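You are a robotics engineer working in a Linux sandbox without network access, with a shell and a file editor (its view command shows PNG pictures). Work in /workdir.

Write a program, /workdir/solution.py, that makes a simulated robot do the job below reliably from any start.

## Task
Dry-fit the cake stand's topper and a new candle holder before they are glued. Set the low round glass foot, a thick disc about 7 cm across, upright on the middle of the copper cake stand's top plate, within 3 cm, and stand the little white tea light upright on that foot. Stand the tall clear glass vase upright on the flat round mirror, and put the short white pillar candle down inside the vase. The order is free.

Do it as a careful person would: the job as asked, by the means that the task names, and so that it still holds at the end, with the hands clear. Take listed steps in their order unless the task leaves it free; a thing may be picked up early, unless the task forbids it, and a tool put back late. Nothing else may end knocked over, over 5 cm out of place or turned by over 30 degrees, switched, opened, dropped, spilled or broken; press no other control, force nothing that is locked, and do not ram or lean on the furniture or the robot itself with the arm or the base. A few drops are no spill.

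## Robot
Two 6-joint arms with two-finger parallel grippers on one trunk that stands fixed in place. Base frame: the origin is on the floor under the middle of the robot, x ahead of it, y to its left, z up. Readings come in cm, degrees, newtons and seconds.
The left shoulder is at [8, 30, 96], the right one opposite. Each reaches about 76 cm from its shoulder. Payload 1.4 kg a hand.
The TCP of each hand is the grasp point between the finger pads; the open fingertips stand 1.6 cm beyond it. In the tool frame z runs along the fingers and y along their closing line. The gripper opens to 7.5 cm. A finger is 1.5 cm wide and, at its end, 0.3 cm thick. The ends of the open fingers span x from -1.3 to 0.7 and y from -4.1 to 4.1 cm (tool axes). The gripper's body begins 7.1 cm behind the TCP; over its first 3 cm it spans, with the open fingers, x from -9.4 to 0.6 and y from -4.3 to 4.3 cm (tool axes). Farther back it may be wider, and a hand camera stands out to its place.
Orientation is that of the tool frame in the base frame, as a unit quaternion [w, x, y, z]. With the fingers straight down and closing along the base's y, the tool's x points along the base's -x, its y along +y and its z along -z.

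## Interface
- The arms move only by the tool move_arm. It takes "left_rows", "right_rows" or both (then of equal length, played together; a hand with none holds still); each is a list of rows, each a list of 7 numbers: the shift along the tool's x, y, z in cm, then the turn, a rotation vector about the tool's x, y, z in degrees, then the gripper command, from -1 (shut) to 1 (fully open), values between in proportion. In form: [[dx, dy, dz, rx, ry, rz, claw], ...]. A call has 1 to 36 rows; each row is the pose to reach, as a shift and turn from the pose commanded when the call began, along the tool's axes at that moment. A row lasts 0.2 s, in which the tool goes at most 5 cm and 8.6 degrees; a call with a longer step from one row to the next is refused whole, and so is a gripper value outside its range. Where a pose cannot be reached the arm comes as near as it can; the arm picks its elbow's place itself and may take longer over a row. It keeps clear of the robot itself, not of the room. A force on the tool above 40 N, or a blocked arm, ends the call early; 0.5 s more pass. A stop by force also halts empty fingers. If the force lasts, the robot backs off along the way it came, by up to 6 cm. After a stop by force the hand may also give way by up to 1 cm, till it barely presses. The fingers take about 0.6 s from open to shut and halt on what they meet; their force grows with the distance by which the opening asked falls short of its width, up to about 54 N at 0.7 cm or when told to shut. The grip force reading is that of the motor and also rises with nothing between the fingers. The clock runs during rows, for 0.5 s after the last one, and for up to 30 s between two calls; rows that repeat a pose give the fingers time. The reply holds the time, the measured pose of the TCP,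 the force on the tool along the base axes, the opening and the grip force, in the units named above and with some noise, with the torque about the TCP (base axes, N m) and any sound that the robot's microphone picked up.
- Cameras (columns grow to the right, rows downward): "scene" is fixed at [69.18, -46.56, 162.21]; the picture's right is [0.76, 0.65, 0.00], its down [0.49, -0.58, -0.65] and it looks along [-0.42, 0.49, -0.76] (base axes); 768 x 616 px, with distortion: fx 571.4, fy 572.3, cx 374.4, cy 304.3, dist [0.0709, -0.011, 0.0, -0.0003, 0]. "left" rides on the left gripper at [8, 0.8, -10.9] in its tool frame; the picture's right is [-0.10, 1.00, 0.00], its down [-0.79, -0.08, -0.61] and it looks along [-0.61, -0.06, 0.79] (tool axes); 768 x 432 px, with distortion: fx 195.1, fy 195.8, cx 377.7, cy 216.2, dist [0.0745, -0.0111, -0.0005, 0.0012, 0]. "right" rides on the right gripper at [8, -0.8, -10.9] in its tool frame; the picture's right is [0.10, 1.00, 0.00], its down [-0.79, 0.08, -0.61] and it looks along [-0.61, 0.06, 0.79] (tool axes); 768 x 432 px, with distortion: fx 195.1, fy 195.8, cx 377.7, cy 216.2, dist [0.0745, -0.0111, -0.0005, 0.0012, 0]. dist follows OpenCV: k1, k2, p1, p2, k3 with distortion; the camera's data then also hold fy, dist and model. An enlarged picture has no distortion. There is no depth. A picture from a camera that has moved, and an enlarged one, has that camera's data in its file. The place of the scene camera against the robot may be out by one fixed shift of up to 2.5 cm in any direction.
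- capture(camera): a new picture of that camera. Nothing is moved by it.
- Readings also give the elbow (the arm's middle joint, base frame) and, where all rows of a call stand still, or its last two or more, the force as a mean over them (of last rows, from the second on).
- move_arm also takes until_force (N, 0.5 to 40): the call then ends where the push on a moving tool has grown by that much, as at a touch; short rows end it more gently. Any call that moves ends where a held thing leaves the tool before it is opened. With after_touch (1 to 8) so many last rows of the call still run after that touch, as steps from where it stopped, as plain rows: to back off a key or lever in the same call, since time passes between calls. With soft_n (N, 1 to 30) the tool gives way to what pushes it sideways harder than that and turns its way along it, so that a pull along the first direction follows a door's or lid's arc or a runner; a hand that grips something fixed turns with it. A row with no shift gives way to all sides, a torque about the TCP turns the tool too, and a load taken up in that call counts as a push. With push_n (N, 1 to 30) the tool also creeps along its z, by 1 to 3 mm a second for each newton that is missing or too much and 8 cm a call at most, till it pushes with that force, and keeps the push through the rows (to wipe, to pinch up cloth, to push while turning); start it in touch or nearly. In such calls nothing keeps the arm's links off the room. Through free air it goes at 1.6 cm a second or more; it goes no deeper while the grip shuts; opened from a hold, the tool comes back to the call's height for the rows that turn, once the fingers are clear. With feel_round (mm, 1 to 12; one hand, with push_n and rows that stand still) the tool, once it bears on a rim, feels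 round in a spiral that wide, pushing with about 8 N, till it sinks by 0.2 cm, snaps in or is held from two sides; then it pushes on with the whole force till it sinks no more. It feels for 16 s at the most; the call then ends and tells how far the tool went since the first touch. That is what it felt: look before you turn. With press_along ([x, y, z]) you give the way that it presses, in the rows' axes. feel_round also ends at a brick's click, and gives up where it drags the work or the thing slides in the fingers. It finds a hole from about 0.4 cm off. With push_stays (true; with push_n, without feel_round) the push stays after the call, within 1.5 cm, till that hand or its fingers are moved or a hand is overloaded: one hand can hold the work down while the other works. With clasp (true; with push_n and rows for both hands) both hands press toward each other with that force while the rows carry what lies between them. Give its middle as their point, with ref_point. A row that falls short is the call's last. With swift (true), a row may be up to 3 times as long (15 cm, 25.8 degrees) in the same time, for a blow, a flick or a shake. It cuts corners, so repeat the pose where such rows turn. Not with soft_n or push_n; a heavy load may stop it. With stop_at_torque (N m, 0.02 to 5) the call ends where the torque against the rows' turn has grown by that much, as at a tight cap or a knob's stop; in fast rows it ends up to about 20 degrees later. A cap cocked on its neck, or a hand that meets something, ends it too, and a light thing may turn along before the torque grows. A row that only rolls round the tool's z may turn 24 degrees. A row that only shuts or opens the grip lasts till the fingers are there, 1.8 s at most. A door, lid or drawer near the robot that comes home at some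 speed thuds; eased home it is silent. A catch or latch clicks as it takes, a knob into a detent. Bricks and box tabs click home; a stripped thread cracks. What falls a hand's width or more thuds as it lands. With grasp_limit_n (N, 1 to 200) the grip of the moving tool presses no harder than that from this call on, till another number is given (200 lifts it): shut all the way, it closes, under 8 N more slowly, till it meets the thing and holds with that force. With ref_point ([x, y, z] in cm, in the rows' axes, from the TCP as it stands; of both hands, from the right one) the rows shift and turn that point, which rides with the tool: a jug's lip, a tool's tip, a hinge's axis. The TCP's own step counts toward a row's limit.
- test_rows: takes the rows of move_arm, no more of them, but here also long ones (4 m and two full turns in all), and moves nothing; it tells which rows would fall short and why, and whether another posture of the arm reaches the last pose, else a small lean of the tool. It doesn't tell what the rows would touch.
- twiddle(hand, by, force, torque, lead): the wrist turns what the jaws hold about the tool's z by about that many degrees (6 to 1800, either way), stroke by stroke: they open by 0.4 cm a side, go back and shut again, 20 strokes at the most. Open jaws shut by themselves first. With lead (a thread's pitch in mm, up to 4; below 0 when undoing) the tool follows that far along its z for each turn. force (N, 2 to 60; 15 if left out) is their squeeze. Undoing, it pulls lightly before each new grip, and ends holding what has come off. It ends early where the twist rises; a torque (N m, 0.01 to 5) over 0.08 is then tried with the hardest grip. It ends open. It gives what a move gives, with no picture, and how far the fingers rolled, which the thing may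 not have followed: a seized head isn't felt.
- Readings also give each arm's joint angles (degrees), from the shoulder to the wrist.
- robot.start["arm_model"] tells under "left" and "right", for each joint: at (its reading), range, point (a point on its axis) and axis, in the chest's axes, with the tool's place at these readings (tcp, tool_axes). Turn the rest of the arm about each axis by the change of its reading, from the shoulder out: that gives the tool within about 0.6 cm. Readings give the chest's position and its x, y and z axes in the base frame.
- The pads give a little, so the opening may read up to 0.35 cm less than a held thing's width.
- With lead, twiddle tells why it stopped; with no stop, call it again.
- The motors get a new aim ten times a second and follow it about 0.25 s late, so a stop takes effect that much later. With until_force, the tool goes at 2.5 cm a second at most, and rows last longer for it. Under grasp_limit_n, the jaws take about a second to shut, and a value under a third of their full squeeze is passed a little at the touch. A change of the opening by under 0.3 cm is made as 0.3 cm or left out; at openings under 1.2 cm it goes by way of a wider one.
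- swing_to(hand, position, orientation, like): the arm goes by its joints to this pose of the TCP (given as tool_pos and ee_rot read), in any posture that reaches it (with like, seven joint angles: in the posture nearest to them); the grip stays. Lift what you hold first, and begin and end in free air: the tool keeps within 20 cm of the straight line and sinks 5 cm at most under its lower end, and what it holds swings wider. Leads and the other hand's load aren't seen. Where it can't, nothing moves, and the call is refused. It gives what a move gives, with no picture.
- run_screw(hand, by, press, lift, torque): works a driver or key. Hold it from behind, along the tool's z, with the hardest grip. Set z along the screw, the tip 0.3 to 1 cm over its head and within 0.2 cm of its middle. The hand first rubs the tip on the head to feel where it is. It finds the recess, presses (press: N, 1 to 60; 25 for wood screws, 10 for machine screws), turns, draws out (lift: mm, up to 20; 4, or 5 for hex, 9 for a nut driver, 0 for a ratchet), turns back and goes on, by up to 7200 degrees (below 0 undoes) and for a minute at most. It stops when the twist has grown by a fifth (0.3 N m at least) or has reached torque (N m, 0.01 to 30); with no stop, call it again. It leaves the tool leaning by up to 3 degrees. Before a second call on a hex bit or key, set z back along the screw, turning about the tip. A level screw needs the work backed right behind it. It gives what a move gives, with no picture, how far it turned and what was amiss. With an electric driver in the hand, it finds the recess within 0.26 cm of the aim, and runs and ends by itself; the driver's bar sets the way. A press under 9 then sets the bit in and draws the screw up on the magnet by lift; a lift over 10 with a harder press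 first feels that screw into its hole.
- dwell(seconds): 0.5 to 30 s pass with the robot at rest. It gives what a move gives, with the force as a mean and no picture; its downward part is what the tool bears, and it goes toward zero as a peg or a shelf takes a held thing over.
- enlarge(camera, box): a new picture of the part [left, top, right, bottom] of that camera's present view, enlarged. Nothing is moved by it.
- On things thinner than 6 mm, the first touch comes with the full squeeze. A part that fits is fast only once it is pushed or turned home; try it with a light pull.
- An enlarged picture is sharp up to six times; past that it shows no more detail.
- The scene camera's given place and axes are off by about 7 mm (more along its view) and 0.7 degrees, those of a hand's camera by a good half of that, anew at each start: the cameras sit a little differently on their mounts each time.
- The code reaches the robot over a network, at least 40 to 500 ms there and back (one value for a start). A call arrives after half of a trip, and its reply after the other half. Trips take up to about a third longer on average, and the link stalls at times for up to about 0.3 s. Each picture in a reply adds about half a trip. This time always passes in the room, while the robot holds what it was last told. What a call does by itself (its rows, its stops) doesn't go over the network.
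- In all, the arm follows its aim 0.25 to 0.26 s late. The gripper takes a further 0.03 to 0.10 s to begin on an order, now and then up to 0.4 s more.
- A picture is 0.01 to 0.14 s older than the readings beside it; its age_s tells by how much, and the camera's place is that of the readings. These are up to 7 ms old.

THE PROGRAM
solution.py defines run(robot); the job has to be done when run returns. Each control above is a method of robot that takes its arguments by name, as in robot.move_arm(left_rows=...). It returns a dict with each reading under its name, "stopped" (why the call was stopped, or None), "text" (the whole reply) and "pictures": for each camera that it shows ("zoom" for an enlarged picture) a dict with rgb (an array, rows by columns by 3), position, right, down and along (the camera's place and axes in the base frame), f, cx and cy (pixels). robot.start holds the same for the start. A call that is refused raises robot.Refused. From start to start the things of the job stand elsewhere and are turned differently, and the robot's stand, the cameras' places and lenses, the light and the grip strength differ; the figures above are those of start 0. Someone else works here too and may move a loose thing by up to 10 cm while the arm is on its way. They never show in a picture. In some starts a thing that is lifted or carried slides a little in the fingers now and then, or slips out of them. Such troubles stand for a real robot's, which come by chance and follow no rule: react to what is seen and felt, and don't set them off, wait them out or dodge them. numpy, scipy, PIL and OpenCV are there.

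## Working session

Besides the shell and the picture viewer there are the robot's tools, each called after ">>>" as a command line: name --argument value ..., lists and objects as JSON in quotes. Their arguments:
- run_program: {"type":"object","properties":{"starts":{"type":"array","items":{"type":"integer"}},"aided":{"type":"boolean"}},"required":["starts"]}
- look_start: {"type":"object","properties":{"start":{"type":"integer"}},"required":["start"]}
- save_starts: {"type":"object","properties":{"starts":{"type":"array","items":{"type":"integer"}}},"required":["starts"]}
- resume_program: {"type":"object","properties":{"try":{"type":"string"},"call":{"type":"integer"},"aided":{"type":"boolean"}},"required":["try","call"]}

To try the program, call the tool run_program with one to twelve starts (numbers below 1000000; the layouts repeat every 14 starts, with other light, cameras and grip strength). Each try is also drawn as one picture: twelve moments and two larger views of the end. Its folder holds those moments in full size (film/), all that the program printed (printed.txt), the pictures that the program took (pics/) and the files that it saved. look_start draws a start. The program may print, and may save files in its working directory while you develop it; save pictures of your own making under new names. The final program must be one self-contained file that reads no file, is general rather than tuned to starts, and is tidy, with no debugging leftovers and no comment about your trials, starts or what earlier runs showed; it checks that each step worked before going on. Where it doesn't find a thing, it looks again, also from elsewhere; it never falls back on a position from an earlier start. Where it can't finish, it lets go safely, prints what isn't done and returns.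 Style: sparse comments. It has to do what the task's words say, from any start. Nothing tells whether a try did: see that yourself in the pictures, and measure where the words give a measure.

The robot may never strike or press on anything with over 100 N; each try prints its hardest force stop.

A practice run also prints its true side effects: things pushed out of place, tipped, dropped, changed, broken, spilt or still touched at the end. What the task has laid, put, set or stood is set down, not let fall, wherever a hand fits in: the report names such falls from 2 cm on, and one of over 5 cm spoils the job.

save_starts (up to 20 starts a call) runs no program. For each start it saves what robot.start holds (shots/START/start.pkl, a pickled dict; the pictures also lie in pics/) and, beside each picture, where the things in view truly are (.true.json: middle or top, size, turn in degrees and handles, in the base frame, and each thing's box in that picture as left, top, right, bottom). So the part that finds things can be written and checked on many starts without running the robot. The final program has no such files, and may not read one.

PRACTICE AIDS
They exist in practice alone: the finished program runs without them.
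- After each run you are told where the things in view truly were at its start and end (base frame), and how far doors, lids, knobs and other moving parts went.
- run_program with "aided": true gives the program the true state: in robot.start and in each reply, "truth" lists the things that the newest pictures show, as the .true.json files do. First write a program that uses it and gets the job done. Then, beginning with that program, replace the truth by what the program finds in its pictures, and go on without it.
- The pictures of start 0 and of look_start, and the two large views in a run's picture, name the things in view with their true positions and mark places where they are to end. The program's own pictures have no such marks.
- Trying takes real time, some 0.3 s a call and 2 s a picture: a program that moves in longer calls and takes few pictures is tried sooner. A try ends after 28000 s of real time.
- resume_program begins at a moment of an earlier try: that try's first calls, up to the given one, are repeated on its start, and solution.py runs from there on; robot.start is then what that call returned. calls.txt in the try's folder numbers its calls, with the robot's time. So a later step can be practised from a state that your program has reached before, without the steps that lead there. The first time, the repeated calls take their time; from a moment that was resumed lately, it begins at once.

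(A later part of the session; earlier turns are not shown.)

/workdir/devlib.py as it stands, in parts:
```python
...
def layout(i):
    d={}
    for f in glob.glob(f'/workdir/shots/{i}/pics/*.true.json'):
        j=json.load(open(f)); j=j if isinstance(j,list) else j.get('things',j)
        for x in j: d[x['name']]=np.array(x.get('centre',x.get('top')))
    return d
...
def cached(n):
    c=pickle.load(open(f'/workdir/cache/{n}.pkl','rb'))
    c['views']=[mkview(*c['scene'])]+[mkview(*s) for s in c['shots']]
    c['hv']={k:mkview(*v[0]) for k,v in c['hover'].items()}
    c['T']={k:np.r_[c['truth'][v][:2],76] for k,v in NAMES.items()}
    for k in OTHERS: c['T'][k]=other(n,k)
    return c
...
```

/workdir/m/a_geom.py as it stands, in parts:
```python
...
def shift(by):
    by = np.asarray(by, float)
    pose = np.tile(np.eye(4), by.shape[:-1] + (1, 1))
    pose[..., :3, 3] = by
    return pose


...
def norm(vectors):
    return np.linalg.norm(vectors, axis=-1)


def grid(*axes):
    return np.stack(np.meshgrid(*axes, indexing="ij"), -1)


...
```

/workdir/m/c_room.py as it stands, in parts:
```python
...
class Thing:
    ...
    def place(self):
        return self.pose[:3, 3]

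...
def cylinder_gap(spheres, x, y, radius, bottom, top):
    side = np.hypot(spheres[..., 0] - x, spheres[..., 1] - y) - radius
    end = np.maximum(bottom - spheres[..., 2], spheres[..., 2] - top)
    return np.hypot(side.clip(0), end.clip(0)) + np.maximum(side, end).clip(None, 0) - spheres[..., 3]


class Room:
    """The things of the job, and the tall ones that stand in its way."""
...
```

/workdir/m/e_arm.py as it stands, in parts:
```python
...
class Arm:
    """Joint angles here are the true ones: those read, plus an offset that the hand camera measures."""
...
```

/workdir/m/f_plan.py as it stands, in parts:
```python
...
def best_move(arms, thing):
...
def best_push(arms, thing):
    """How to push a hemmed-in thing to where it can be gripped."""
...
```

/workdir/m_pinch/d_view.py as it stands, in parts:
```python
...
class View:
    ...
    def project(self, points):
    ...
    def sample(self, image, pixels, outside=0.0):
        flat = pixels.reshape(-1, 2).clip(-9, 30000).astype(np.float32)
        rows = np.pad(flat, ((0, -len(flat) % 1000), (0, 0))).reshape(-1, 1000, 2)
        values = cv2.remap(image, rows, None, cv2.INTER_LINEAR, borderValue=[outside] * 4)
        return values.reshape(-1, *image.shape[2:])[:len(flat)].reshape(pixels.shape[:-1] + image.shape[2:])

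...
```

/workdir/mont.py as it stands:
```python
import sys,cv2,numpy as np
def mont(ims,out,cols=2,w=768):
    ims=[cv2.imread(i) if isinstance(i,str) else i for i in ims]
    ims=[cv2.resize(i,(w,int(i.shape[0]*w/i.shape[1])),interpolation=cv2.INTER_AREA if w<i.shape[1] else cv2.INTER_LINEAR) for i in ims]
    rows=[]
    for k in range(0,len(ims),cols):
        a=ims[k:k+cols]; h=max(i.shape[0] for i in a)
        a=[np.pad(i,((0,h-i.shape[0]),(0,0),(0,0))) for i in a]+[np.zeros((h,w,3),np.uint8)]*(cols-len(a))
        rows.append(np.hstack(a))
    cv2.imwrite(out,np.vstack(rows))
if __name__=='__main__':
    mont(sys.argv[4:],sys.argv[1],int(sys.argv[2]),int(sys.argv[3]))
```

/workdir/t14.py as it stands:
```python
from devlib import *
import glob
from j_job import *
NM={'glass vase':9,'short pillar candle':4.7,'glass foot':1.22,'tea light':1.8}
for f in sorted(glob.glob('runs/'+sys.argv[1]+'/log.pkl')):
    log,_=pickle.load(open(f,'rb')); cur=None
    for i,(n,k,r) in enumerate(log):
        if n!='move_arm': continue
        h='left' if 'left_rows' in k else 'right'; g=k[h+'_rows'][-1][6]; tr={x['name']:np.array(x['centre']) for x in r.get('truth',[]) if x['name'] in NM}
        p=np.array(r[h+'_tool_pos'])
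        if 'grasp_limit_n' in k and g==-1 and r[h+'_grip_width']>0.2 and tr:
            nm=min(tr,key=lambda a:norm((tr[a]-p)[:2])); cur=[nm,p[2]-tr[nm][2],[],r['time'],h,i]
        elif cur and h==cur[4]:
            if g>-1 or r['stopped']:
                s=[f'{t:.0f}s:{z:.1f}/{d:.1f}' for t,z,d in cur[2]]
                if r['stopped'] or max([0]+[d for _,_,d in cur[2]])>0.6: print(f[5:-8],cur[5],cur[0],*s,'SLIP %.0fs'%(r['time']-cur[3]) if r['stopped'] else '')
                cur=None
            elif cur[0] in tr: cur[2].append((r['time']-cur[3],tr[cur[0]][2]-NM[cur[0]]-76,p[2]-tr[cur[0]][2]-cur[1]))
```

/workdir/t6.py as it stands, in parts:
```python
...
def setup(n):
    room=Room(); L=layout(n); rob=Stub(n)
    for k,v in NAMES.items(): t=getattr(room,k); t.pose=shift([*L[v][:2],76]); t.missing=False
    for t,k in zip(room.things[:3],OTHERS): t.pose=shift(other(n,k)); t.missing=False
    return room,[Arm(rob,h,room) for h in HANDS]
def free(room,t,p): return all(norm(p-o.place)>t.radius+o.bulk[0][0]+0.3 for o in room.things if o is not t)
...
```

```bash
cd /workdir && python3 t14.py '02*' 2>&1 | cut -c1-190 | tail -60; cat dev/endure.py; for r in 030 031 032 033 034; do echo == $r; cut -c1-170 runs/${r}_start7/printed.txt | tail -14; done; cat t6.py
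```

```text
022_start11 205 short pillar candle 2s:1.4/0.2 5s:2.1/0.2 6s:2.7/0.2 SLIP 10s
022_start2 179 glass vase 2s:0.7/1.6 4s:1.2/1.6 8s:1.3/1.7 16s:0.4/1.6 17s:0.4/1.5 18s:0.3/1.5 19s:0.3/1.5 21s:0.3/1.4 23s:0.4/1.5 27s:1.8/1.2 29s:0.9/1.1 31s:2.0/1.3 32s:2.6/1.3 34s:0.2/1.2
023_start0 216 short pillar candle 2s:0.6/0.3 4s:2.5/0.2 SLIP 7s
024_start6 94 glass foot 3s:0.1/2.1 SLIP 4s
024_start6 298 short pillar candle 2s:1.1/0.2 4s:2.2/0.2 6s:3.2/0.1 13s:20.9/0.6 15s:20.5/0.6 20s:19.7/0.7 20s:19.9/0.6 23s:15.7/0.6 26s:10.1/0.5 
024_start7 293 short pillar candle 2s:0.3/0.1 SLIP 5s
024_start8 160 short pillar candle 2s:0.7/0.3 4s:1.6/0.3 6s:2.8/0.4 11s:37.1/0.3 16s:21.1/0.6 18s:21.0/0.5 22s:19.7/0.7 24s:15.3/0.7 27s:10.0/0.5 
025_start9 132 short pillar candle 2s:1.9/0.9 3s:2.1/0.8 9s:20.1/0.7 12s:20.0/0.7 14s:15.3/0.7 17s:8.9/0.7 
027_start7 99 glass foot SLIP 2s
027_start7 520 short pillar candle 2s:1.2/0.1 4s:2.9/0.2 SLIP 7s
028_start3 282 tea light 2s:2.7/-0.0 10s:26.4/1.1 14s:25.0/1.1 16s:24.1/1.1 18s:24.1/1.1 
028_start7 122 glass vase 2s:0.4/1.6 4s:0.1/2.9 8s:0.2/3.2 9s:0.2/3.1 SLIP 16s
028_start7 472 short pillar candle 2s:0.2/0.2 4s:1.6/0.3 6s:3.0/0.2 11s:21.4/0.2 13s:21.5/0.1 14s:20.7/0.1 16s:19.1/0.2 18s:19.7/0.2 21s:15.5/0.7 23s:10.2/0.7 
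028_start8 142 short pillar candle 2s:0.7/0.2 4s:2.0/0.3 5s:2.4/0.4 11s:21.0/0.5 15s:19.9/0.6 16s:20.0/0.6 18s:15.3/0.6 21s:10.5/0.5 
028_start8 189 glass foot 3s:2.2/0.2 4s:2.7/0.3 10s:31.5/1.2 14s:25.7/0.2 18s:25.3/0.2 20s:25.0/0.2 22s:22.0/0.2 24s:21.7/0.2 
029_start3 376 glass vase 2s:0.3/0.3 4s:0.3/0.6 
029_start7 97 glass vase 2s:3.1/0.1 4s:3.8/0.3 4s:4.2/0.2 8s:4.5/0.5 12s:3.2/0.7 13s:2.6/0.8 14s:2.9/0.8 15s:3.7/0.7 17s:0.6/0.7 19s:0.3/0.7 
029_start7 143 glass foot 2s:1.6/0.2 4s:2.8/0.2 SLIP 10s
import numpy as np
from scipy.spatial.transform import Rotation
np.set_printoptions(linewidth=200, suppress=True, precision=2)
FORCES=(30,10)
def run(robot):
    r=robot.start; h='left'
    def pose(): 
        T=np.eye(4); T[:3,3]=r[h+'_tool_pos']; T[:3,:3]=Rotation.from_quat(np.roll(r[h+'_ee_rot'],-1)).as_matrix(); return T
    def foot():
        x=[x for x in r.get('truth',[]) if x['name']=='glass foot']
        return (np.array(x[0]['centre']),x[0]['tilt']) if x else (np.full(3,np.nan),0)
    P0=pose(); aim=P0.copy(); aim[2,3]-=0.8; A0=aim.copy(); f0=np.array([63.4,19.2,77.2])
    def go(points,g,**k):
        nonlocal r,aim
        rows=[]; cur=aim[:3,3].copy(); rv=np.degrees(Rotation.from_matrix(aim[:3,:3].T@A0[:3,:3]).as_rotvec())
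        for p in points:
            q=A0[:3,3]+p; n=max(2,int(np.linalg.norm(q-cur)/1.2)+1)
            rows+=[[*(aim[:3,:3].T@(cur+(q-cur)*(i+1)/n-aim[:3,3])),*rv,g] for i in range(n)]; cur=q
        r=robot.move_arm(left_rows=rows,**k); aim=A0.copy(); aim[:3,3]=cur
        if r['stopped']: aim=pose()
        return not r['stopped']
    d=np.zeros(3); up=np.array([0,0,5.]); side=np.array([-1,-9,0.])
    for c in range(24):
        F=FORCES[c%len(FORCES)]; go([d],-1,grasp_limit_n=F); s=[f'F{F} w{r[h+"_grip_width"]}']; z0=pose()[2,3]-foot()[0][2]; ok=True
        for pts in ([d+up],[d+up+side],[d+up],[d+up+side],[d+up]):
            ok=go(pts,-1); s.append(f'{r[h+"_grip_width"]}/{pose()[2,3]-foot()[0][2]-z0:.1f}/{foot()[1]}' if ok else 'SLIP')
            if not ok: break
        print(c,*s,foot() if not ok else '')
        if ok: go([d+[0,0,.8]],-1); go([d+[0,0,.8]],1); go([d+up],1)
        else: go([aim[:3,3]-A0[:3,3]+[0,0,2]],1)
        d=(foot()[0]-f0)*[1,1,0]
        if foot()[1]>20 or not np.linalg.norm(d)<14: break
        go([d+up],1); go([d],1)
== 030
156.9 [63.09, 18.62, 77.72] 7.06 12.1 [([63.5, 19.1, 77.2], 0)] 
159.4 [62.45, 18.77, 79.24] 7.06 13.1 [([62.9, 19.3, 78.6], 2)] 
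161.2 [63.11, 18.54, 80.76] 7.06 11.7 [([63.5, 19.1, 80.1], 0)] 
167.9 [44.61, 27.38, 103.73] 6.86 10.4 [([45.3, 27.5, 102.6], 6)] 
170.5 6.86 [([45.3, 27.5, 102.6], 6)]
173.0 6.86 [([45.3, 27.6, 102.6], 6)]
175.6 6.86 [([45.3, 27.6, 102.6], 6)]
178.1 6.86 [([45.3, 27.6, 102.6], 6)]
180.7 6.86 [([45.3, 27.6, 102.6], 6)]
183.2 6.86 [([45.2, 27.6, 102.5], 7)]
== 031
156.8 [63.11, 18.6, 77.71] 7.03 27.2 [([63.6, 19.1, 77.2], 0)] 
159.1 [62.58, 18.75, 79.43] 7.03 26.8 [([63.0, 19.3, 78.7], 2)] 
160.9 [62.94, 18.65, 80.51] 7.03 27.0 [([63.4, 19.2, 79.8], 1)] 
167.6 [44.63, 27.43, 103.71] 7.03 26.7 [([45.3, 27.4, 103.0], 1)] 
170.2 7.03 [([45.3, 27.4, 103.0], 1)]
172.7 7.03 [([45.2, 27.4, 103.0], 1)]
== 032
157.5 [63.07, 18.58, 77.71] 7.08 6.8 [([63.5, 19.1, 77.2], 0)] 
159.8 [62.59, 18.69, 79.38] 7.08 6.6 [([63.0, 19.2, 78.7], 2)] 
161.6 [63.17, 18.48, 80.9] 7.08 6.8 [([63.6, 19.0, 80.2], 0)] 
168.3 [44.63, 27.35, 103.67] 7.08 6.5 [([45.2, 27.3, 103.0], 1)] 
170.9 7.08 [([45.2, 27.3, 103.0], 1)]
173.5 7.08 [([45.2, 27.3, 103.0], 1)]
== 033
156.9 [63.08, 18.6, 77.71] 7.06 12.1 [([63.5, 19.1, 77.2], 0)] 
159.4 [62.66, 18.85, 79.49] 7.06 13.1 [([63.1, 19.2, 78.8], 2)] 
161.2 [63.04, 18.58, 80.61] 7.06 11.7 [([63.5, 19.1, 79.9], 0)] 
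168.1 [44.63, 27.41, 103.71] 7.06 12.0 [([45.2, 27.4, 103.0], 1)] 
170.7 7.06 [([45.2, 27.4, 103.0], 1)]
173.2 7.06 [([45.2, 27.4, 103.0], 1)]
== 034
10 F30 w0.0 0.0/0.3/0 0.0/2.0/0 0.0/1.2/0 0.0/1.9/0 0.0/1.1/0 
11 F10 w0.0 0.0/0.6/0 0.0/1.6/0 0.0/0.7/0 0.0/1.7/0 0.0/1.1/0 
12 F30 w0.0 0.0/0.0/0 0.0/1.9/0 0.0/0.7/0 0.0/2.1/0 0.0/0.9/0 
13 F10 w0.0 0.0/0.5/0 0.0/1.9/0 0.0/0.5/0 0.0/1.8/0 0.0/1.3/0 
14 F30 w0.0 0.0/0.5/0 0.0/1.2/0 0.0/1.0/0 0.0/2.0/0 0.0/0.7/0 
15 F10 w0.0 0.0/0.2/0 0.0/1.5/0 0.0/1.2/0 0.0/1.6/0 0.0/1.1/0 
16 F30 w0.0 0.0/0.5/0 0.0/1.4/0 0.0/1.0/0 0.0/1.3/0 0.0/1.0/0 
17 F10 w0.0 0.0/0.4/0 0.0/1.8/0 0.0/0.8/0 0.0/1.0/0 0.0/0.7/0 
18 F30 w0.0 0.0/1.0/0 0.0/1.2/0 0.0/1.1/0 0.0/1.5/0 0.0/1.0/0 
19 F10 w0.0 0.0/0.4/0 0.0/1.1/0 0.0/1.3/0 0.0/1.9/0 0.0/1.5/0 
20 F30 w0.06 0.06/0.7/0 0.05/1.3/0 0.05/0.6/0 0.05/1.9/0 0.05/1.2/0 
21 F10 w0.0 0.0/0.6/0 0.0/1.6/0 0.0/0.9/0 0.0/2.0/0 0.0/1.3/0 
22 F30 w0.0 0.0/0.5/0 0.0/1.3/0 0.0/1.4/0 0.0/2.0/0 0.0/1.2/0 
23 F10 w0.0 0.0/0.3/0 0.0/1.8/0 0.0/1.0/0 0.0/1.6/0 0.0/1.0/0 
from devlib import *
from j_job import *
import time
def setup(n):
    room=Room(); L=layout(n); rob=Stub(n)
    for k,v in NAMES.items(): t=getattr(room,k); t.pose=shift([*L[v][:2],76]); t.missing=False
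    for t,k in zip(room.things[:3],OTHERS): t.pose=shift(other(n,k)); t.missing=False
    return room,[Arm(rob,h,room) for h in HANDS]
def free(room,t,p): return all(norm(p-o.place)>t.radius+o.bulk[0][0]+0.3 for o in room.things if o is not t)
if __name__=='__main__':
  for n in map(int,sys.argv[2:]):
    room,arms=setup(n); t=getattr(room,sys.argv[1]); p0=t.place.copy()
    if t is room.foot: room.vase.pose=shift(room.mirror.top); room.candle.pose=shift(room.vase.top)
    if t is room.light: room.foot.pose=shift(room.stand.top)
    if t is room.candle: room.vase.pose=shift(room.mirror.top)
    print(n,p0,'stand',room.stand.place-p0,'short',room.things[0].place-p0)
    for dx in np.arange(10,-11,-2.5):
        s=''
        for dy in np.arange(10,-11,-2.5):
            p=p0+[dx,dy,0]
            if np.hypot(dx,dy)>10.1: s+='    '
            elif not free(room,t,p): s+='   #'
            else:
                t.pose=shift(p); m=best_move(arms,t); s+='   X' if m.cost==np.inf else '%3.0f%s'%(m.cost,m.arm.hand[0])
        print(s)
```

```bash
cd /workdir && head -12 runs/034_start7/printed.txt | cut -c1-170; cat > solution.py <<'E'
def run(robot):
    r = robot.start
    print(r['time'], r['left_tool_pos'], r['left_ee_rot'], r['left_grip_width'], r['left_grip_force'], r.get('stopped'))
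    r = robot.capture(camera='scene')
    print([(x['name'], x.get('centre'), x.get('tilt'), x.get('yaw')) for x in r.get('truth', []) if x['name'] in ('glass foot', 'glue gun')])
    robot.capture(camera='left')
    robot.enlarge(camera='left', box=[250, 130, 510, 290])
E
```

```text
0 F30 w7.03 7.03/0.2/3 7.03/0.2/2 7.03/0.2/3 7.03/0.2/2 7.03/0.2/3 
1 F10 w0.0 0.0/0.2/0 0.0/1.6/0 0.0/0.5/0 0.0/1.7/0 0.0/0.6/0 
2 F30 w4.94 1.5/-0.4/0 0.0/0.5/0 0.0/0.1/0 0.0/1.1/0 0.0/0.8/0 
3 F10 w0.0 0.0/0.8/0 0.0/1.8/0 0.0/0.9/0 0.0/1.8/0 0.0/0.9/0 
4 F30 w0.0 0.0/0.3/0 0.0/2.0/0 0.0/0.3/0 0.0/1.6/0 0.0/0.9/0 
5 F10 w0.0 0.0/0.6/0 0.0/1.3/0 0.0/0.8/0 0.0/1.5/0 0.0/0.9/0 
6 F30 w0.0 0.0/0.7/0 0.0/0.9/0 0.0/0.6/0 0.0/2.0/0 0.0/0.7/0 
7 F10 w0.0 0.0/0.5/0 0.0/1.5/0 0.0/0.7/0 0.0/1.8/0 0.0/0.9/0 
8 F30 w0.0 0.0/1.1/0 0.0/3.3/0 0.0/2.8/0 0.0/3.8/0 0.0/2.7/0 
9 F10 w0.0 0.0/0.4/0 0.0/2.0/0 0.0/0.9/0 0.0/1.2/0 0.0/1.0/0 
10 F30 w0.0 0.0/0.3/0 0.0/2.0/0 0.0/1.2/0 0.0/1.9/0 0.0/1.1/0 
11 F10 w0.0 0.0/0.6/0 0.0/1.6/0 0.0/0.7/0 0.0/1.7/0 0.0/1.1/0 
```

>>> resume_program --try "035_start103" --call 162 --aided true

```text
start 103: the program ran to its end; ended at 241 s after 3 calls; force stops 0; side effects: glue gun was pushed out of place; vase foot is still touched; picture: runs/036_start103/film.png
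truly, at the start (base frame, cm): glass foot middle [58.6, 10.4, 77.2], turned 44.0 degrees; cake stand's top plate top [41.9, 16.8, 97.6], turned -45.0 degrees; tea light middle [34.9, -7.8, 77.8], turned -156.0 degrees; glass foot's top top [58.6, 10.4, 78.5], turned 44.0 degrees; glass vase middle [59.4, -23.5, 85.0], turned 35.0 degrees; round mirror top [46.0, -10.6, 76.3], turned -45.0 degrees; short pillar candle middle [61.8, 0.3, 80.7], turned 42.0 degrees; cake stand middle [41.9, 16.6, 87.5], turned -45.0 degrees; loaded glue stick middle [50.2, 32.2, 77.6], slid to 0.0 (shut 0.0, open 9.6); round mirror middle [46.0, -10.6, 76.1], turned -45.0 degrees; glue gun middle [58.7, 35.7, 77.3], turned -9.0 degrees; glue gun trigger middle [56.8, 35.2, 77.3], turned to -0.0 degrees (shut 0.0, open 17.0); bead trim middle [45.4, 3.5, 77.2]; wire stand middle [62.9, 32.2, 77.4], turned to -0.0 degrees (shut 0.0, open 75.0); short candle holder middle [68.0, 24.4, 85.8], turned -25.0 degrees; tall candle holder middle [68.6, 33.4, 87.8], turned -5.0 degrees
truly, at the end (base frame, cm): glass foot middle [59.6, 15.7, 80.0], turned 49.0 degrees; cake stand's top plate top [41.9, 16.8, 97.6], turned -45.0 degrees; tea light middle [34.9, -7.8, 77.8], turned -156.0 degrees; glass foot's top top [59.5, 15.7, 81.3], turned 49.0 degrees; glass vase middle [59.4, -23.5, 85.0], turned 35.0 degrees; round mirror top [46.0, -10.6, 76.3], turned -45.0 degrees; short pillar candle middle [61.8, 0.3, 80.7], turned 42.0 degrees; short candle holder middle [68.0, 24.4, 85.8], turned -25.0 degrees; ribbon spool middle [74.1, 17.6, 78.9], turned -45.0 degrees; bead trim middle [45.4, 3.5, 77.2]; cake stand middle [41.9, 16.6, 87.5], turned -45.0 degrees; gem middle [73.6, 0.9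, 76.7], turned -122.0 degrees; gem middle [70.2, -2.4, 76.7], turned -123.0 degrees; tall candle holder middle [69.7, 33.8, 87.8], turned -11.0 degrees; gem middle [77.3, -2.1, 76.7], turned -80.0 degrees; gem tray middle [75.3, -3.9, 76.6], turned -45.0 degrees
truly, parts that move: loaded glue stick slides from 0 (shut) to 96 (open) mm: 0 at the start, 0 to 0 on the way, 0 at the end; glue gun trigger turns from 0 (shut) to 17 (open) degrees: -0 at the start, -0 to -0 on the way, -0 at the end; wire stand turns from 0 (shut) to 75 (open) degrees: -0 at the start, -0 to -0 on the way, 0 at the end
239.8 [59.63, 15.99, 81.07] [0.18, 0.469, 0.858, -0.108] 7.1 12.4 None
[('glass foot', [59.5, 15.7, 80.0], 0, 49.0), ('glue gun', [58.4, 37.5, 77.3], 4, 34.0)]
```

>>> resume_program --try "035_start103" --call 163 --aided true

```text
start 103: the program ran to its end; ended at 248 s after 3 calls; force stops 0; side effects: glue gun was pushed out of place; vase foot is still touched; picture: runs/037_start103/film.png
truly, at the start (base frame, cm): glass foot middle [58.6, 10.4, 77.2], turned 44.0 degrees; cake stand's top plate top [41.9, 16.8, 97.6], turned -45.0 degrees; tea light middle [34.9, -7.8, 77.8], turned -156.0 degrees; glass foot's top top [58.6, 10.4, 78.5], turned 44.0 degrees; glass vase middle [59.4, -23.5, 85.0], turned 35.0 degrees; round mirror top [46.0, -10.6, 76.3], turned -45.0 degrees; short pillar candle middle [61.8, 0.3, 80.7], turned 42.0 degrees; cake stand middle [41.9, 16.6, 87.5], turned -45.0 degrees; loaded glue stick middle [50.2, 32.2, 77.6], slid to 0.0 (shut 0.0, open 9.6); round mirror middle [46.0, -10.6, 76.1], turned -45.0 degrees; glue gun middle [58.7, 35.7, 77.3], turned -9.0 degrees; glue gun trigger middle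 [56.8, 35.2, 77.3], turned to -0.0 degrees (shut 0.0, open 17.0); bead trim middle [45.4, 3.5, 77.2]; wire stand middle [62.9, 32.2, 77.4], turned to -0.0 degrees (shut 0.0, open 75.0); short candle holder middle [68.0, 24.4, 85.8], turned -25.0 degrees; tall candle holder middle [68.6, 33.4, 87.8], turned -5.0 degrees
truly, at the end (base frame, cm): glass foot middle [42.0, 17.0, 103.2], turned 88.0 degrees; cake stand's top plate top [41.9, 16.8, 97.6], turned -45.0 degrees; tea light middle [34.9, -7.8, 77.8], turned -156.0 degrees; glass foot's top top [42.0, 17.0, 104.5], turned 88.0 degrees; glass vase middle [59.4, -23.5, 85.0], turned 35.0 degrees; round mirror top [46.0, -10.6, 76.3], turned -45.0 degrees; short pillar candle middle [61.8, 0.3, 80.7], turned 42.0 degrees; cake stand middle [41.9, 16.6, 87.5], turned -45.0 degrees; bead trim middle [45.4, 3.5, 77.2]; loaded glue stick middle [54.5, 29.2, 77.6], slid to 0.0 (shut 0.0, open 9.6); glue gun switch middle [56.0, 32.8, 79.0], slid to 0.6 (shut 0.0, open 0.6); short candle holder middle [68.0, 24.4, 85.8], turned -25.0 degrees; glue gun middle [58.4, 37.5, 77.3], turned 34.0 degrees; glue gun trigger middle [57.2, 35.9, 77.3], turned to -0.0 degrees (shut 0.0, open 17.0); tall candle holder middle [69.7, 33.8, 87.8], turned -11.0 degrees; round mirror middle [46.0, -10.6, 76.1], turned -45.0 degrees
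truly, parts that move: loaded glue stick slides from 0 (shut) to 96 (open) mm: 0 at the start, 0 to 0 on the way, 0 at the end; glue gun trigger turns from 0 (shut) to 17 (open) degrees: -0 at the start, -0 to -0 on the way, -0 at the end; wire stand turns from 0 (shut) to 75 (open) degrees: -0 at the start, -0 to -0 on the way, -0 at the end; glue gun switch slides from 0 (shut) to 6 (open) mm: 6 at the start, 6 to 6 on the way, 6 at the end
247.0 [41.83, 16.91, 104.09] [0.184, 0.148, 0.97, -0.06] 7.1 12.4 None
[('glass foot', [42.0, 17.0, 103.2], 1, 88.0), ('glue gun', [58.4, 37.5, 77.3], 4, 34.0)]
```

```bash
cd /workdir && grep -n -i -B1 -A3 "pinch" m_pinch/f_plan.py | head -40; P=runs/035_start98/pics; python3 - <<'E'
import cv2,glob,numpy as np
from mont import mont
P='/workdir/runs/035_start98/pics/'
fs=sorted(glob.glob(P+'0[89]*_zoom.png'))
print([f[-12:] for f in fs])
im=cv2.imread('/workdir/shots/0/pics/000_scene.png')
E
python3 mont.py v/a.png 3 520 $P/088_zoom.png $P/089_zoom.png $P/090_zoom.png $P/091_zoom.png $P/092_zoom.png $P/093_zoom.png runs/036_start103/pics/*zoom.png $P/054_left.png $P/062_left.png
```

```text
33-# Slimmer grips that will do for a short way just over the table.
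34:PINCHES = {
35-    "glass foot": Grip((0, 0, 1.6), [(x, 0, 1.75) for x in (0, -0.8, 0.8)], 10, 5.2, (3.3, 4.6), 12, 1.8, press=0.5),
36-    "tea light": Grip((0, 0, 1.3), [(0, 0, 0.9)], 15, 5.3, (3.1, 4.1), 15, 3),
37-}
--
95-def best_shift(arms, thing):
96:    """How to pinch a hemmed-in thing and shift it to where it can be gripped properly."""
97:    room, start, grip, best = arms[0].room, thing.pose, PINCHES[thing.name], Move(np.inf, thing)
98-    grasps, leaning = zip(*grip.choices(range(-30, 56, 5), (0, -5, 5)))
99-    grasps, leaning = (HEADINGS[:, None] @ grasps).reshape(-1, 4, 4), np.tile(leaning, len(HEADINGS)) / 2
100-    touched = [thing, *room.beneath(thing)]
--
131-                    move = best_move(arms, thing)
132:                    if shifting and not move.arm and thing.name in PINCHES:
133-                        move = best_shift(arms, thing)
134-                    thing.pose = shift(support.top)
135-                    options.append((min(move.cost, 1000) + 0.99 * cheapest(shifting)[0], move))
['080_zoom.png', '081_zoom.png', '082_zoom.png', '086_zoom.png', '087_zoom.png', '088_zoom.png', '089_zoom.png', '096_zoom.png', '098_zoom.png'][ WARN:0@0.036] global loadsave.cpp:275 findDecoder imread_('runs/035_start98/pics/090_zoom.png'): can't open/read file: check file path/integrity
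[ WARN:0@0.036] global loadsave.cpp:275 findDecoder imread_('runs/035_start98/pics/091_zoom.png'): can't open/read file: check file path/integrity
[ WARN:0@0.036] global loadsave.cpp:275 findDecoder imread_('runs/035_start98/pics/092_zoom.png'): can't open/read file: check file path/integrity
[ WARN:0@0.036] global loadsave.cpp:275 findDecoder imread_('runs/035_start98/pics/093_zoom.png'): can't open/read file: check file path/integrity
[ WARN:0@0.045] global loadsave.cpp:275 findDecoder imread_('runs/035_start98/pics/054_left.png'): can't open/read file: check file path/integrity
[ WARN:0@0.045] global loadsave.cpp:275 findDecoder imread_('runs/035_start98/pics/062_left.png'): can't open/read file: check file path/integrity
Traceback (most recent call last):
  File "/workdir/mont.py", line 12, in <module>
    mont(sys.argv[4:],sys.argv[1],int(sys.argv[2]),int(sys.argv[3]))
    ~~~~^^^^^^^^^^^^^^^^^^^^^^^^^^^^^^^^^^^^^^^^^^^^^^^^^^^^^^^^^^^^
  File "/workdir/mont.py", line 4, in mont
    ims=[cv2.resize(i,(w,int(i.shape[0]*w/i.shape[1])),interpolation=cv2.INTER_AREA if w<i.shape[1] else cv2.INTER_LINEAR) for i in ims]
                             ^^^^^^^
AttributeError: 'NoneType' object has no attribute 'shape'
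```

View /workdir/v/a.png

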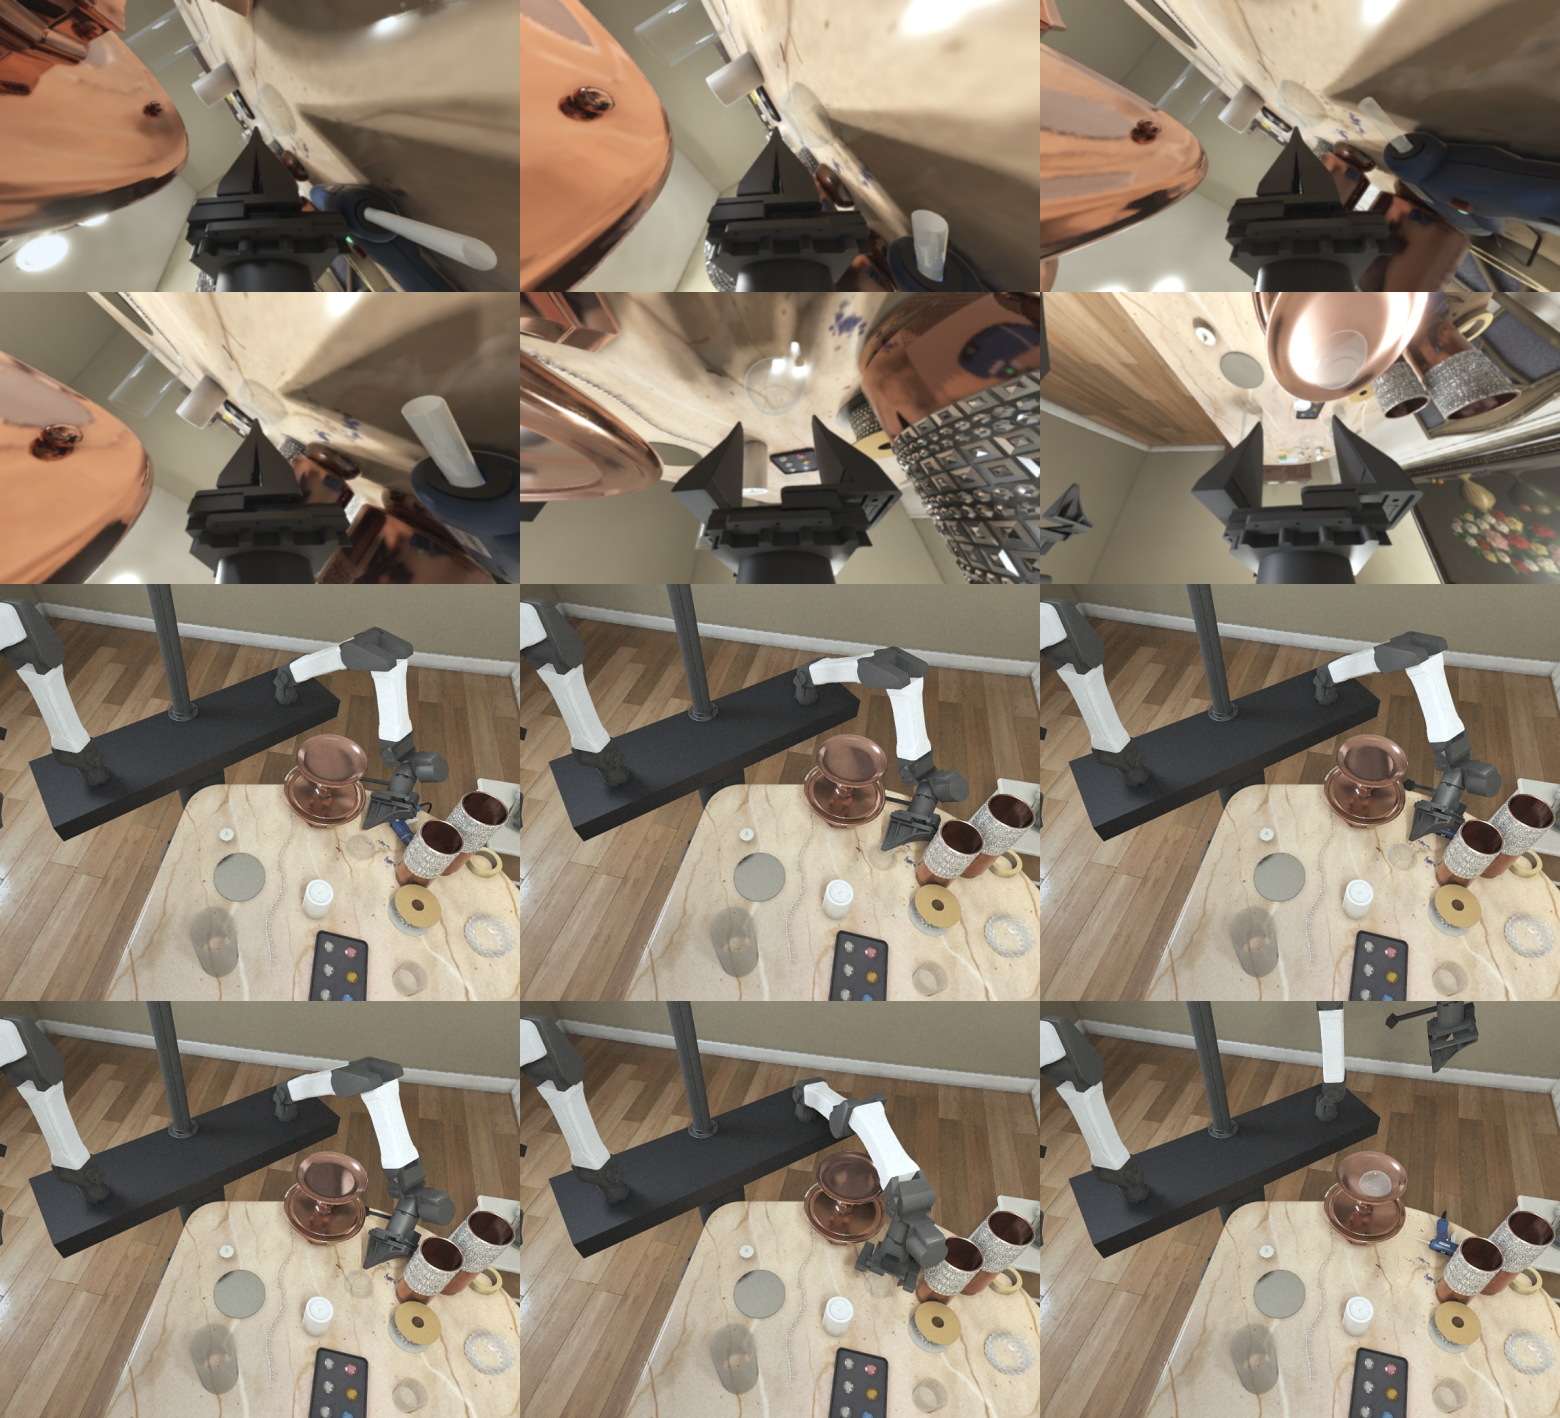

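```bash
cd /workdir && ls runs/035_start98/pics | grep png | sed -n 50,80p | tr '\n' ' '; cat > t17.py <<'E'
from devlib import *
import cv2
from i_eyes import *
from mont import mont
ims=[]
for n in (0,5,9):
    c=cached(n); L=layout(n); g=L['glue gun']
    cells=grid(np.arange(g[0]+20,g[0]-20,-.08),np.arange(g[1]+15,g[1]-25,-.08),[78])[:,:,0]
    for k in (0,6):
        v=c['views'][k]; im=v.sample(v.rgb,v.project(cells))[...,::-1].copy()
        for name in ('glue gun','loaded glue stick','wire stand','glue gun switch','glue gun trigger','short candle holder','tall candle holder'):
            if name in L:
                p=L[name]; cv2.drawMarker(im,(int((g[1]+15-p[1])/.08),int((g[0]+20-p[0])/.08)),(0,200,0),0,10)
        ims.append(im)
mont(ims,'v/a.png',3,500)
for n in range(14):
    L=layout(n); print(n,[ (L[k]-L['round mirror'])[:2] if k in L else None for k in ('glue gun','short candle holder','tall candle holder')])
E
python3 t17.py
```

```text
074_zoom.png 077_left.png 078_zoom.png 079_zoom.png 080_zoom.png 081_zoom.png 082_zoom.png 085_scene.png 086_zoom.png 087_zoom.png 088_zoom.png 089_zoom.png 095_left.png 096_zoom.png 097_scene.png 098_zoom.png 099_scene.png 100_zoom.png 101_zoom.png 102_zoom.png 103_zoom.png 112_left.png 113_zoom.png 114_scene.png 115_zoom.png 116_scene.png 117_zoom.png 118_zoom.png 119_zoom.png 120_zoom.png 128_left.png 0 [array([12.8, 46.3]), array([22.1, 35. ]), array([22.7, 44. ])]
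1 [array([12.8, 46.3]), array([22.1, 35. ]), array([22.7, 44. ])]
2 [array([12.8, 46.3]), array([22.1, 35. ]), array([22.7, 44. ])]
3 [array([12.8, 46.3]), array([22.1, 35. ]), array([22.7, 44. ])]
4 [array([12.7, 46.3]), array([22., 35.]), array([22.6, 44. ])]
5 [array([12.7, 46.3]), array([22., 35.]), array([22.6, 44. ])]
6 [array([12.8, 46.3]), array([22.1, 35. ]), array([22.7, 44. ])]
7 [array([12.8, 46.3]), array([22., 35.]), array([22.6, 44. ])]
8 [array([12.7, 46.3]), array([22., 35.]), array([22.6, 44. ])]
9 [array([12.7, 46.3]), array([22., 35.]), array([22.6, 44. ])]
10 [array([12.8, 46.3]), array([22.1, 35. ]), array([22.7, 44. ])]
11 [array([12.7, 46.3]), array([22., 35.]), array([22.6, 44. ])]
12 [array([12.8, 46.3]), array([22.1, 35. ]), array([22.7, 44. ])]
13 [array([12.7, 46.3]), array([22., 35.]), array([22.6, 44. ])]
```

View /workdir/v/a.png

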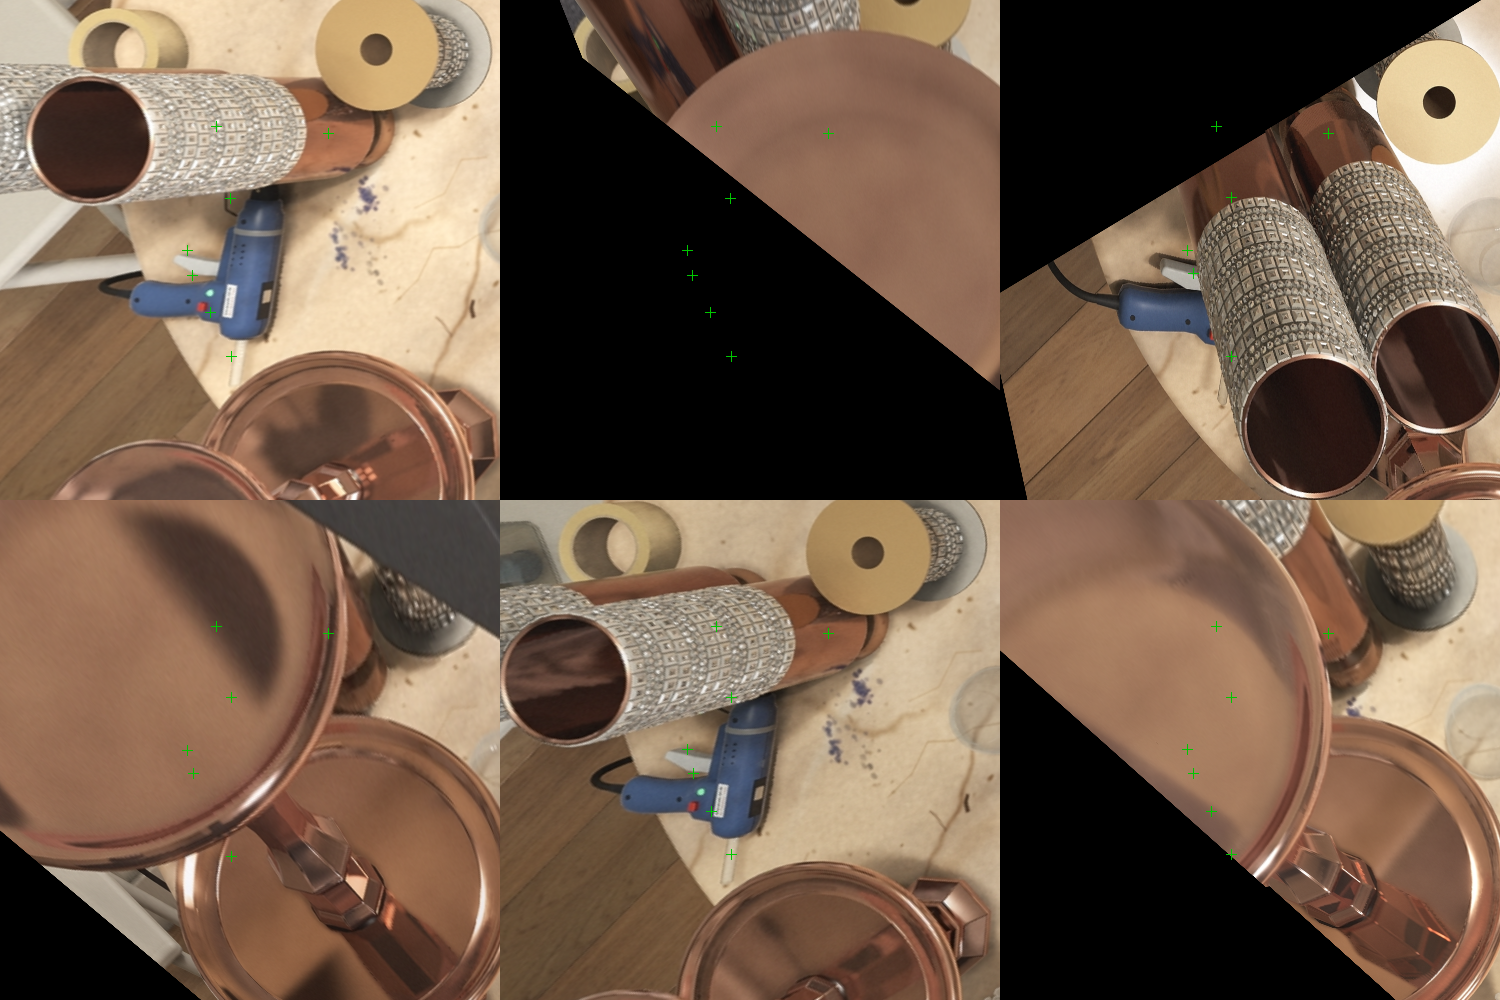

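```bash
cd /workdir && cat > t18.py <<'E'
from t6 import *
import f_plan, c_room
mode=sys.argv[1]
G0=Room.gaps; B0=Arm.bulk
def gun(n):
    g=layout(0)['glue gun']-layout(0)['round mirror']+layout(n)['round mirror']
    return [(g[0]+dx,g[1]+dy,r,0,76+h) for dx,dy,r,h in [(-10,-3.8,1,2.2),(-8,-3.8,1,2.2),(-5,-4.5,2.2,3.2),(-2,-4.9,2.2,3.2),(1.5,-5.4,2.2,3.2),(4.5,-6,1.8,3),(-4,0,2,3.2),(-4,3,2,3)]]
POSTS=[]
def gaps(s,sp,ignore=(),table=True):
    g=G0(s,sp,ignore,table)
    if mode=='A' and table: g=np.minimum(g,sp[...,2]-sp[...,3]-76-3)
    if mode in 'BC':
        for x,y,r,b,t in POSTS: g=np.minimum(g,cylinder_gap(sp,x,y,r+(3 if mode=='C' and r>1 else 0),b,t))
    return g
Room.gaps=gaps
tot=[]
for n in map(int,sys.argv[2:]):
    POSTS[:]=gun(n)
    room,arms=setup(n); t=room.foot; p0=t.place.copy()
    room.vase.pose=shift(room.mirror.top); room.candle.pose=shift(room.vase.top)
    out=[]
    for a in np.arange(0,360,20):
        p=p0+7*np.array([np.cos(np.radians(a)),np.sin(np.radians(a)),0]); t.pose=shift(p)
        if not free(room,t,p): continue
        if best_move(arms,t).cost<np.inf: tot.append([1,1]); continue
        m=best_push(arms,t); tot.append([0,m.arm is not None])
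        out.append(f'{a}:'+(f'{m.cost:.0f}{m.arm.hand[0]}{norm(m.push):.0f}/{np.degrees(np.arccos(-m.grasp[2,2])):.0f}' if m.arm else 'X'))
    print(n,*out,flush=True)
print(mode,np.mean(tot,0))
E
export OMP_NUM_THREADS=1 OPENBLAS_NUM_THREADS=1
(timeout 560 python3 t18.py A 0 2 4 5 7 > /tmp/A.txt &  timeout 560 python3 t18.py B 0 2 4 5 7 > /tmp/B.txt; wait); cat /tmp/A.txt /tmp/B.txt
```

```text
0 120:37l9/0 140:X 160:X 180:38r4/48
2 180:12r4/20
4 100:38r4/48 120:45r9/42 140:48r6/42 160:33r9/25 180:19r12/25 200:18r9/30
5 0:X 20:X 40:X 60:34l3/25 80:42l4/20 100:X 120:X 140:X 160:X 180:X 200:39r6/40 220:23r4/36 300:30r4/42 320:38r6/42 340:X
7 0:X 20:X 40:X 60:39l9/25 80:X 100:X 120:X 140:X 160:X 180:X 200:22l4/36 320:30l4/40 340:X
A [0.56 0.76]
0 120:37l9/0 140:X 160:X 180:38r4/48
2
4 100:33r6/42 120:28r6/42 140:31r3/42 160:26r3/36
5 0:X 20:X 40:39l9/25 60:34l3/25 80:42l4/20 100:X 120:X 140:X 160:X 180:X 200:36r4/36 320:23r4/48 340:40r4/57
7 0:X 20:X 40:X 60:34l12/25 80:X 100:X 120:X 140:X 160:X 180:X 200:22l4/36 340:49l6/48
B [0.63 0.8 ]
```

```bash
cd /workdir && sed -e 's/^tot=\[\]/tot=[]; f_plan.PUSHES["glass foot"].on_thing=[(1,0,2.6)]; f_plan.FINGER_SIDES[:]=0/' t18.py > t19.py
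export OMP_NUM_THREADS=1 OPENBLAS_NUM_THREADS=1
(timeout 570 python3 t19.py A 0 2 4 5 7 > /tmp/A.txt &  timeout 570 python3 t19.py C 0 2 4 5 7 > /tmp/B.txt; wait); cat /tmp/A.txt /tmp/B.txt
```

```text
0 120:X 140:25r6/48 160:21r6/42 180:18r6/40
2 180:6l4/15
4 100:12r9/42 120:14r9/42 140:14r9/25 160:10r9/25 180:10r9/20 200:9r4/0
5 0:X 20:X 40:27l12/20 60:24l3/20 80:32l4/20 100:X 120:X 140:X 160:X 180:27r6/40 200:16r6/25 220:10r4/25 300:17l6/25 320:24l9/20 340:30r6/42
7 0:33l6/36 20:24l9/25 40:25l9/25 60:20l12/20 80:20l12/20 100:X 120:X 140:X 160:X 180:X 200:12l6/15 320:14l6/25 340:21l9/25
A [0.56 0.87]
0 120:X 140:25r6/48 160:14r9/45 180:13r9/45
2
4 100:11r9/42 120:14r9/36 140:14r6/25 160:10r9/25
5 0:34l6/36 20:29l6/25 40:27l12/20 60:24l3/20 80:32l4/20 100:X 120:X 140:X 160:X 180:24r9/45 200:16r6/25 320:15r4/45 340:21r4/48
7 0:24l9/45 20:24l9/25 40:25l9/25 60:20l12/20 80:19l12/20 100:X 120:X 140:X 160:X 180:24l6/48 200:12l6/15 340:16l9/45
C [0.63 0.9 ]
```

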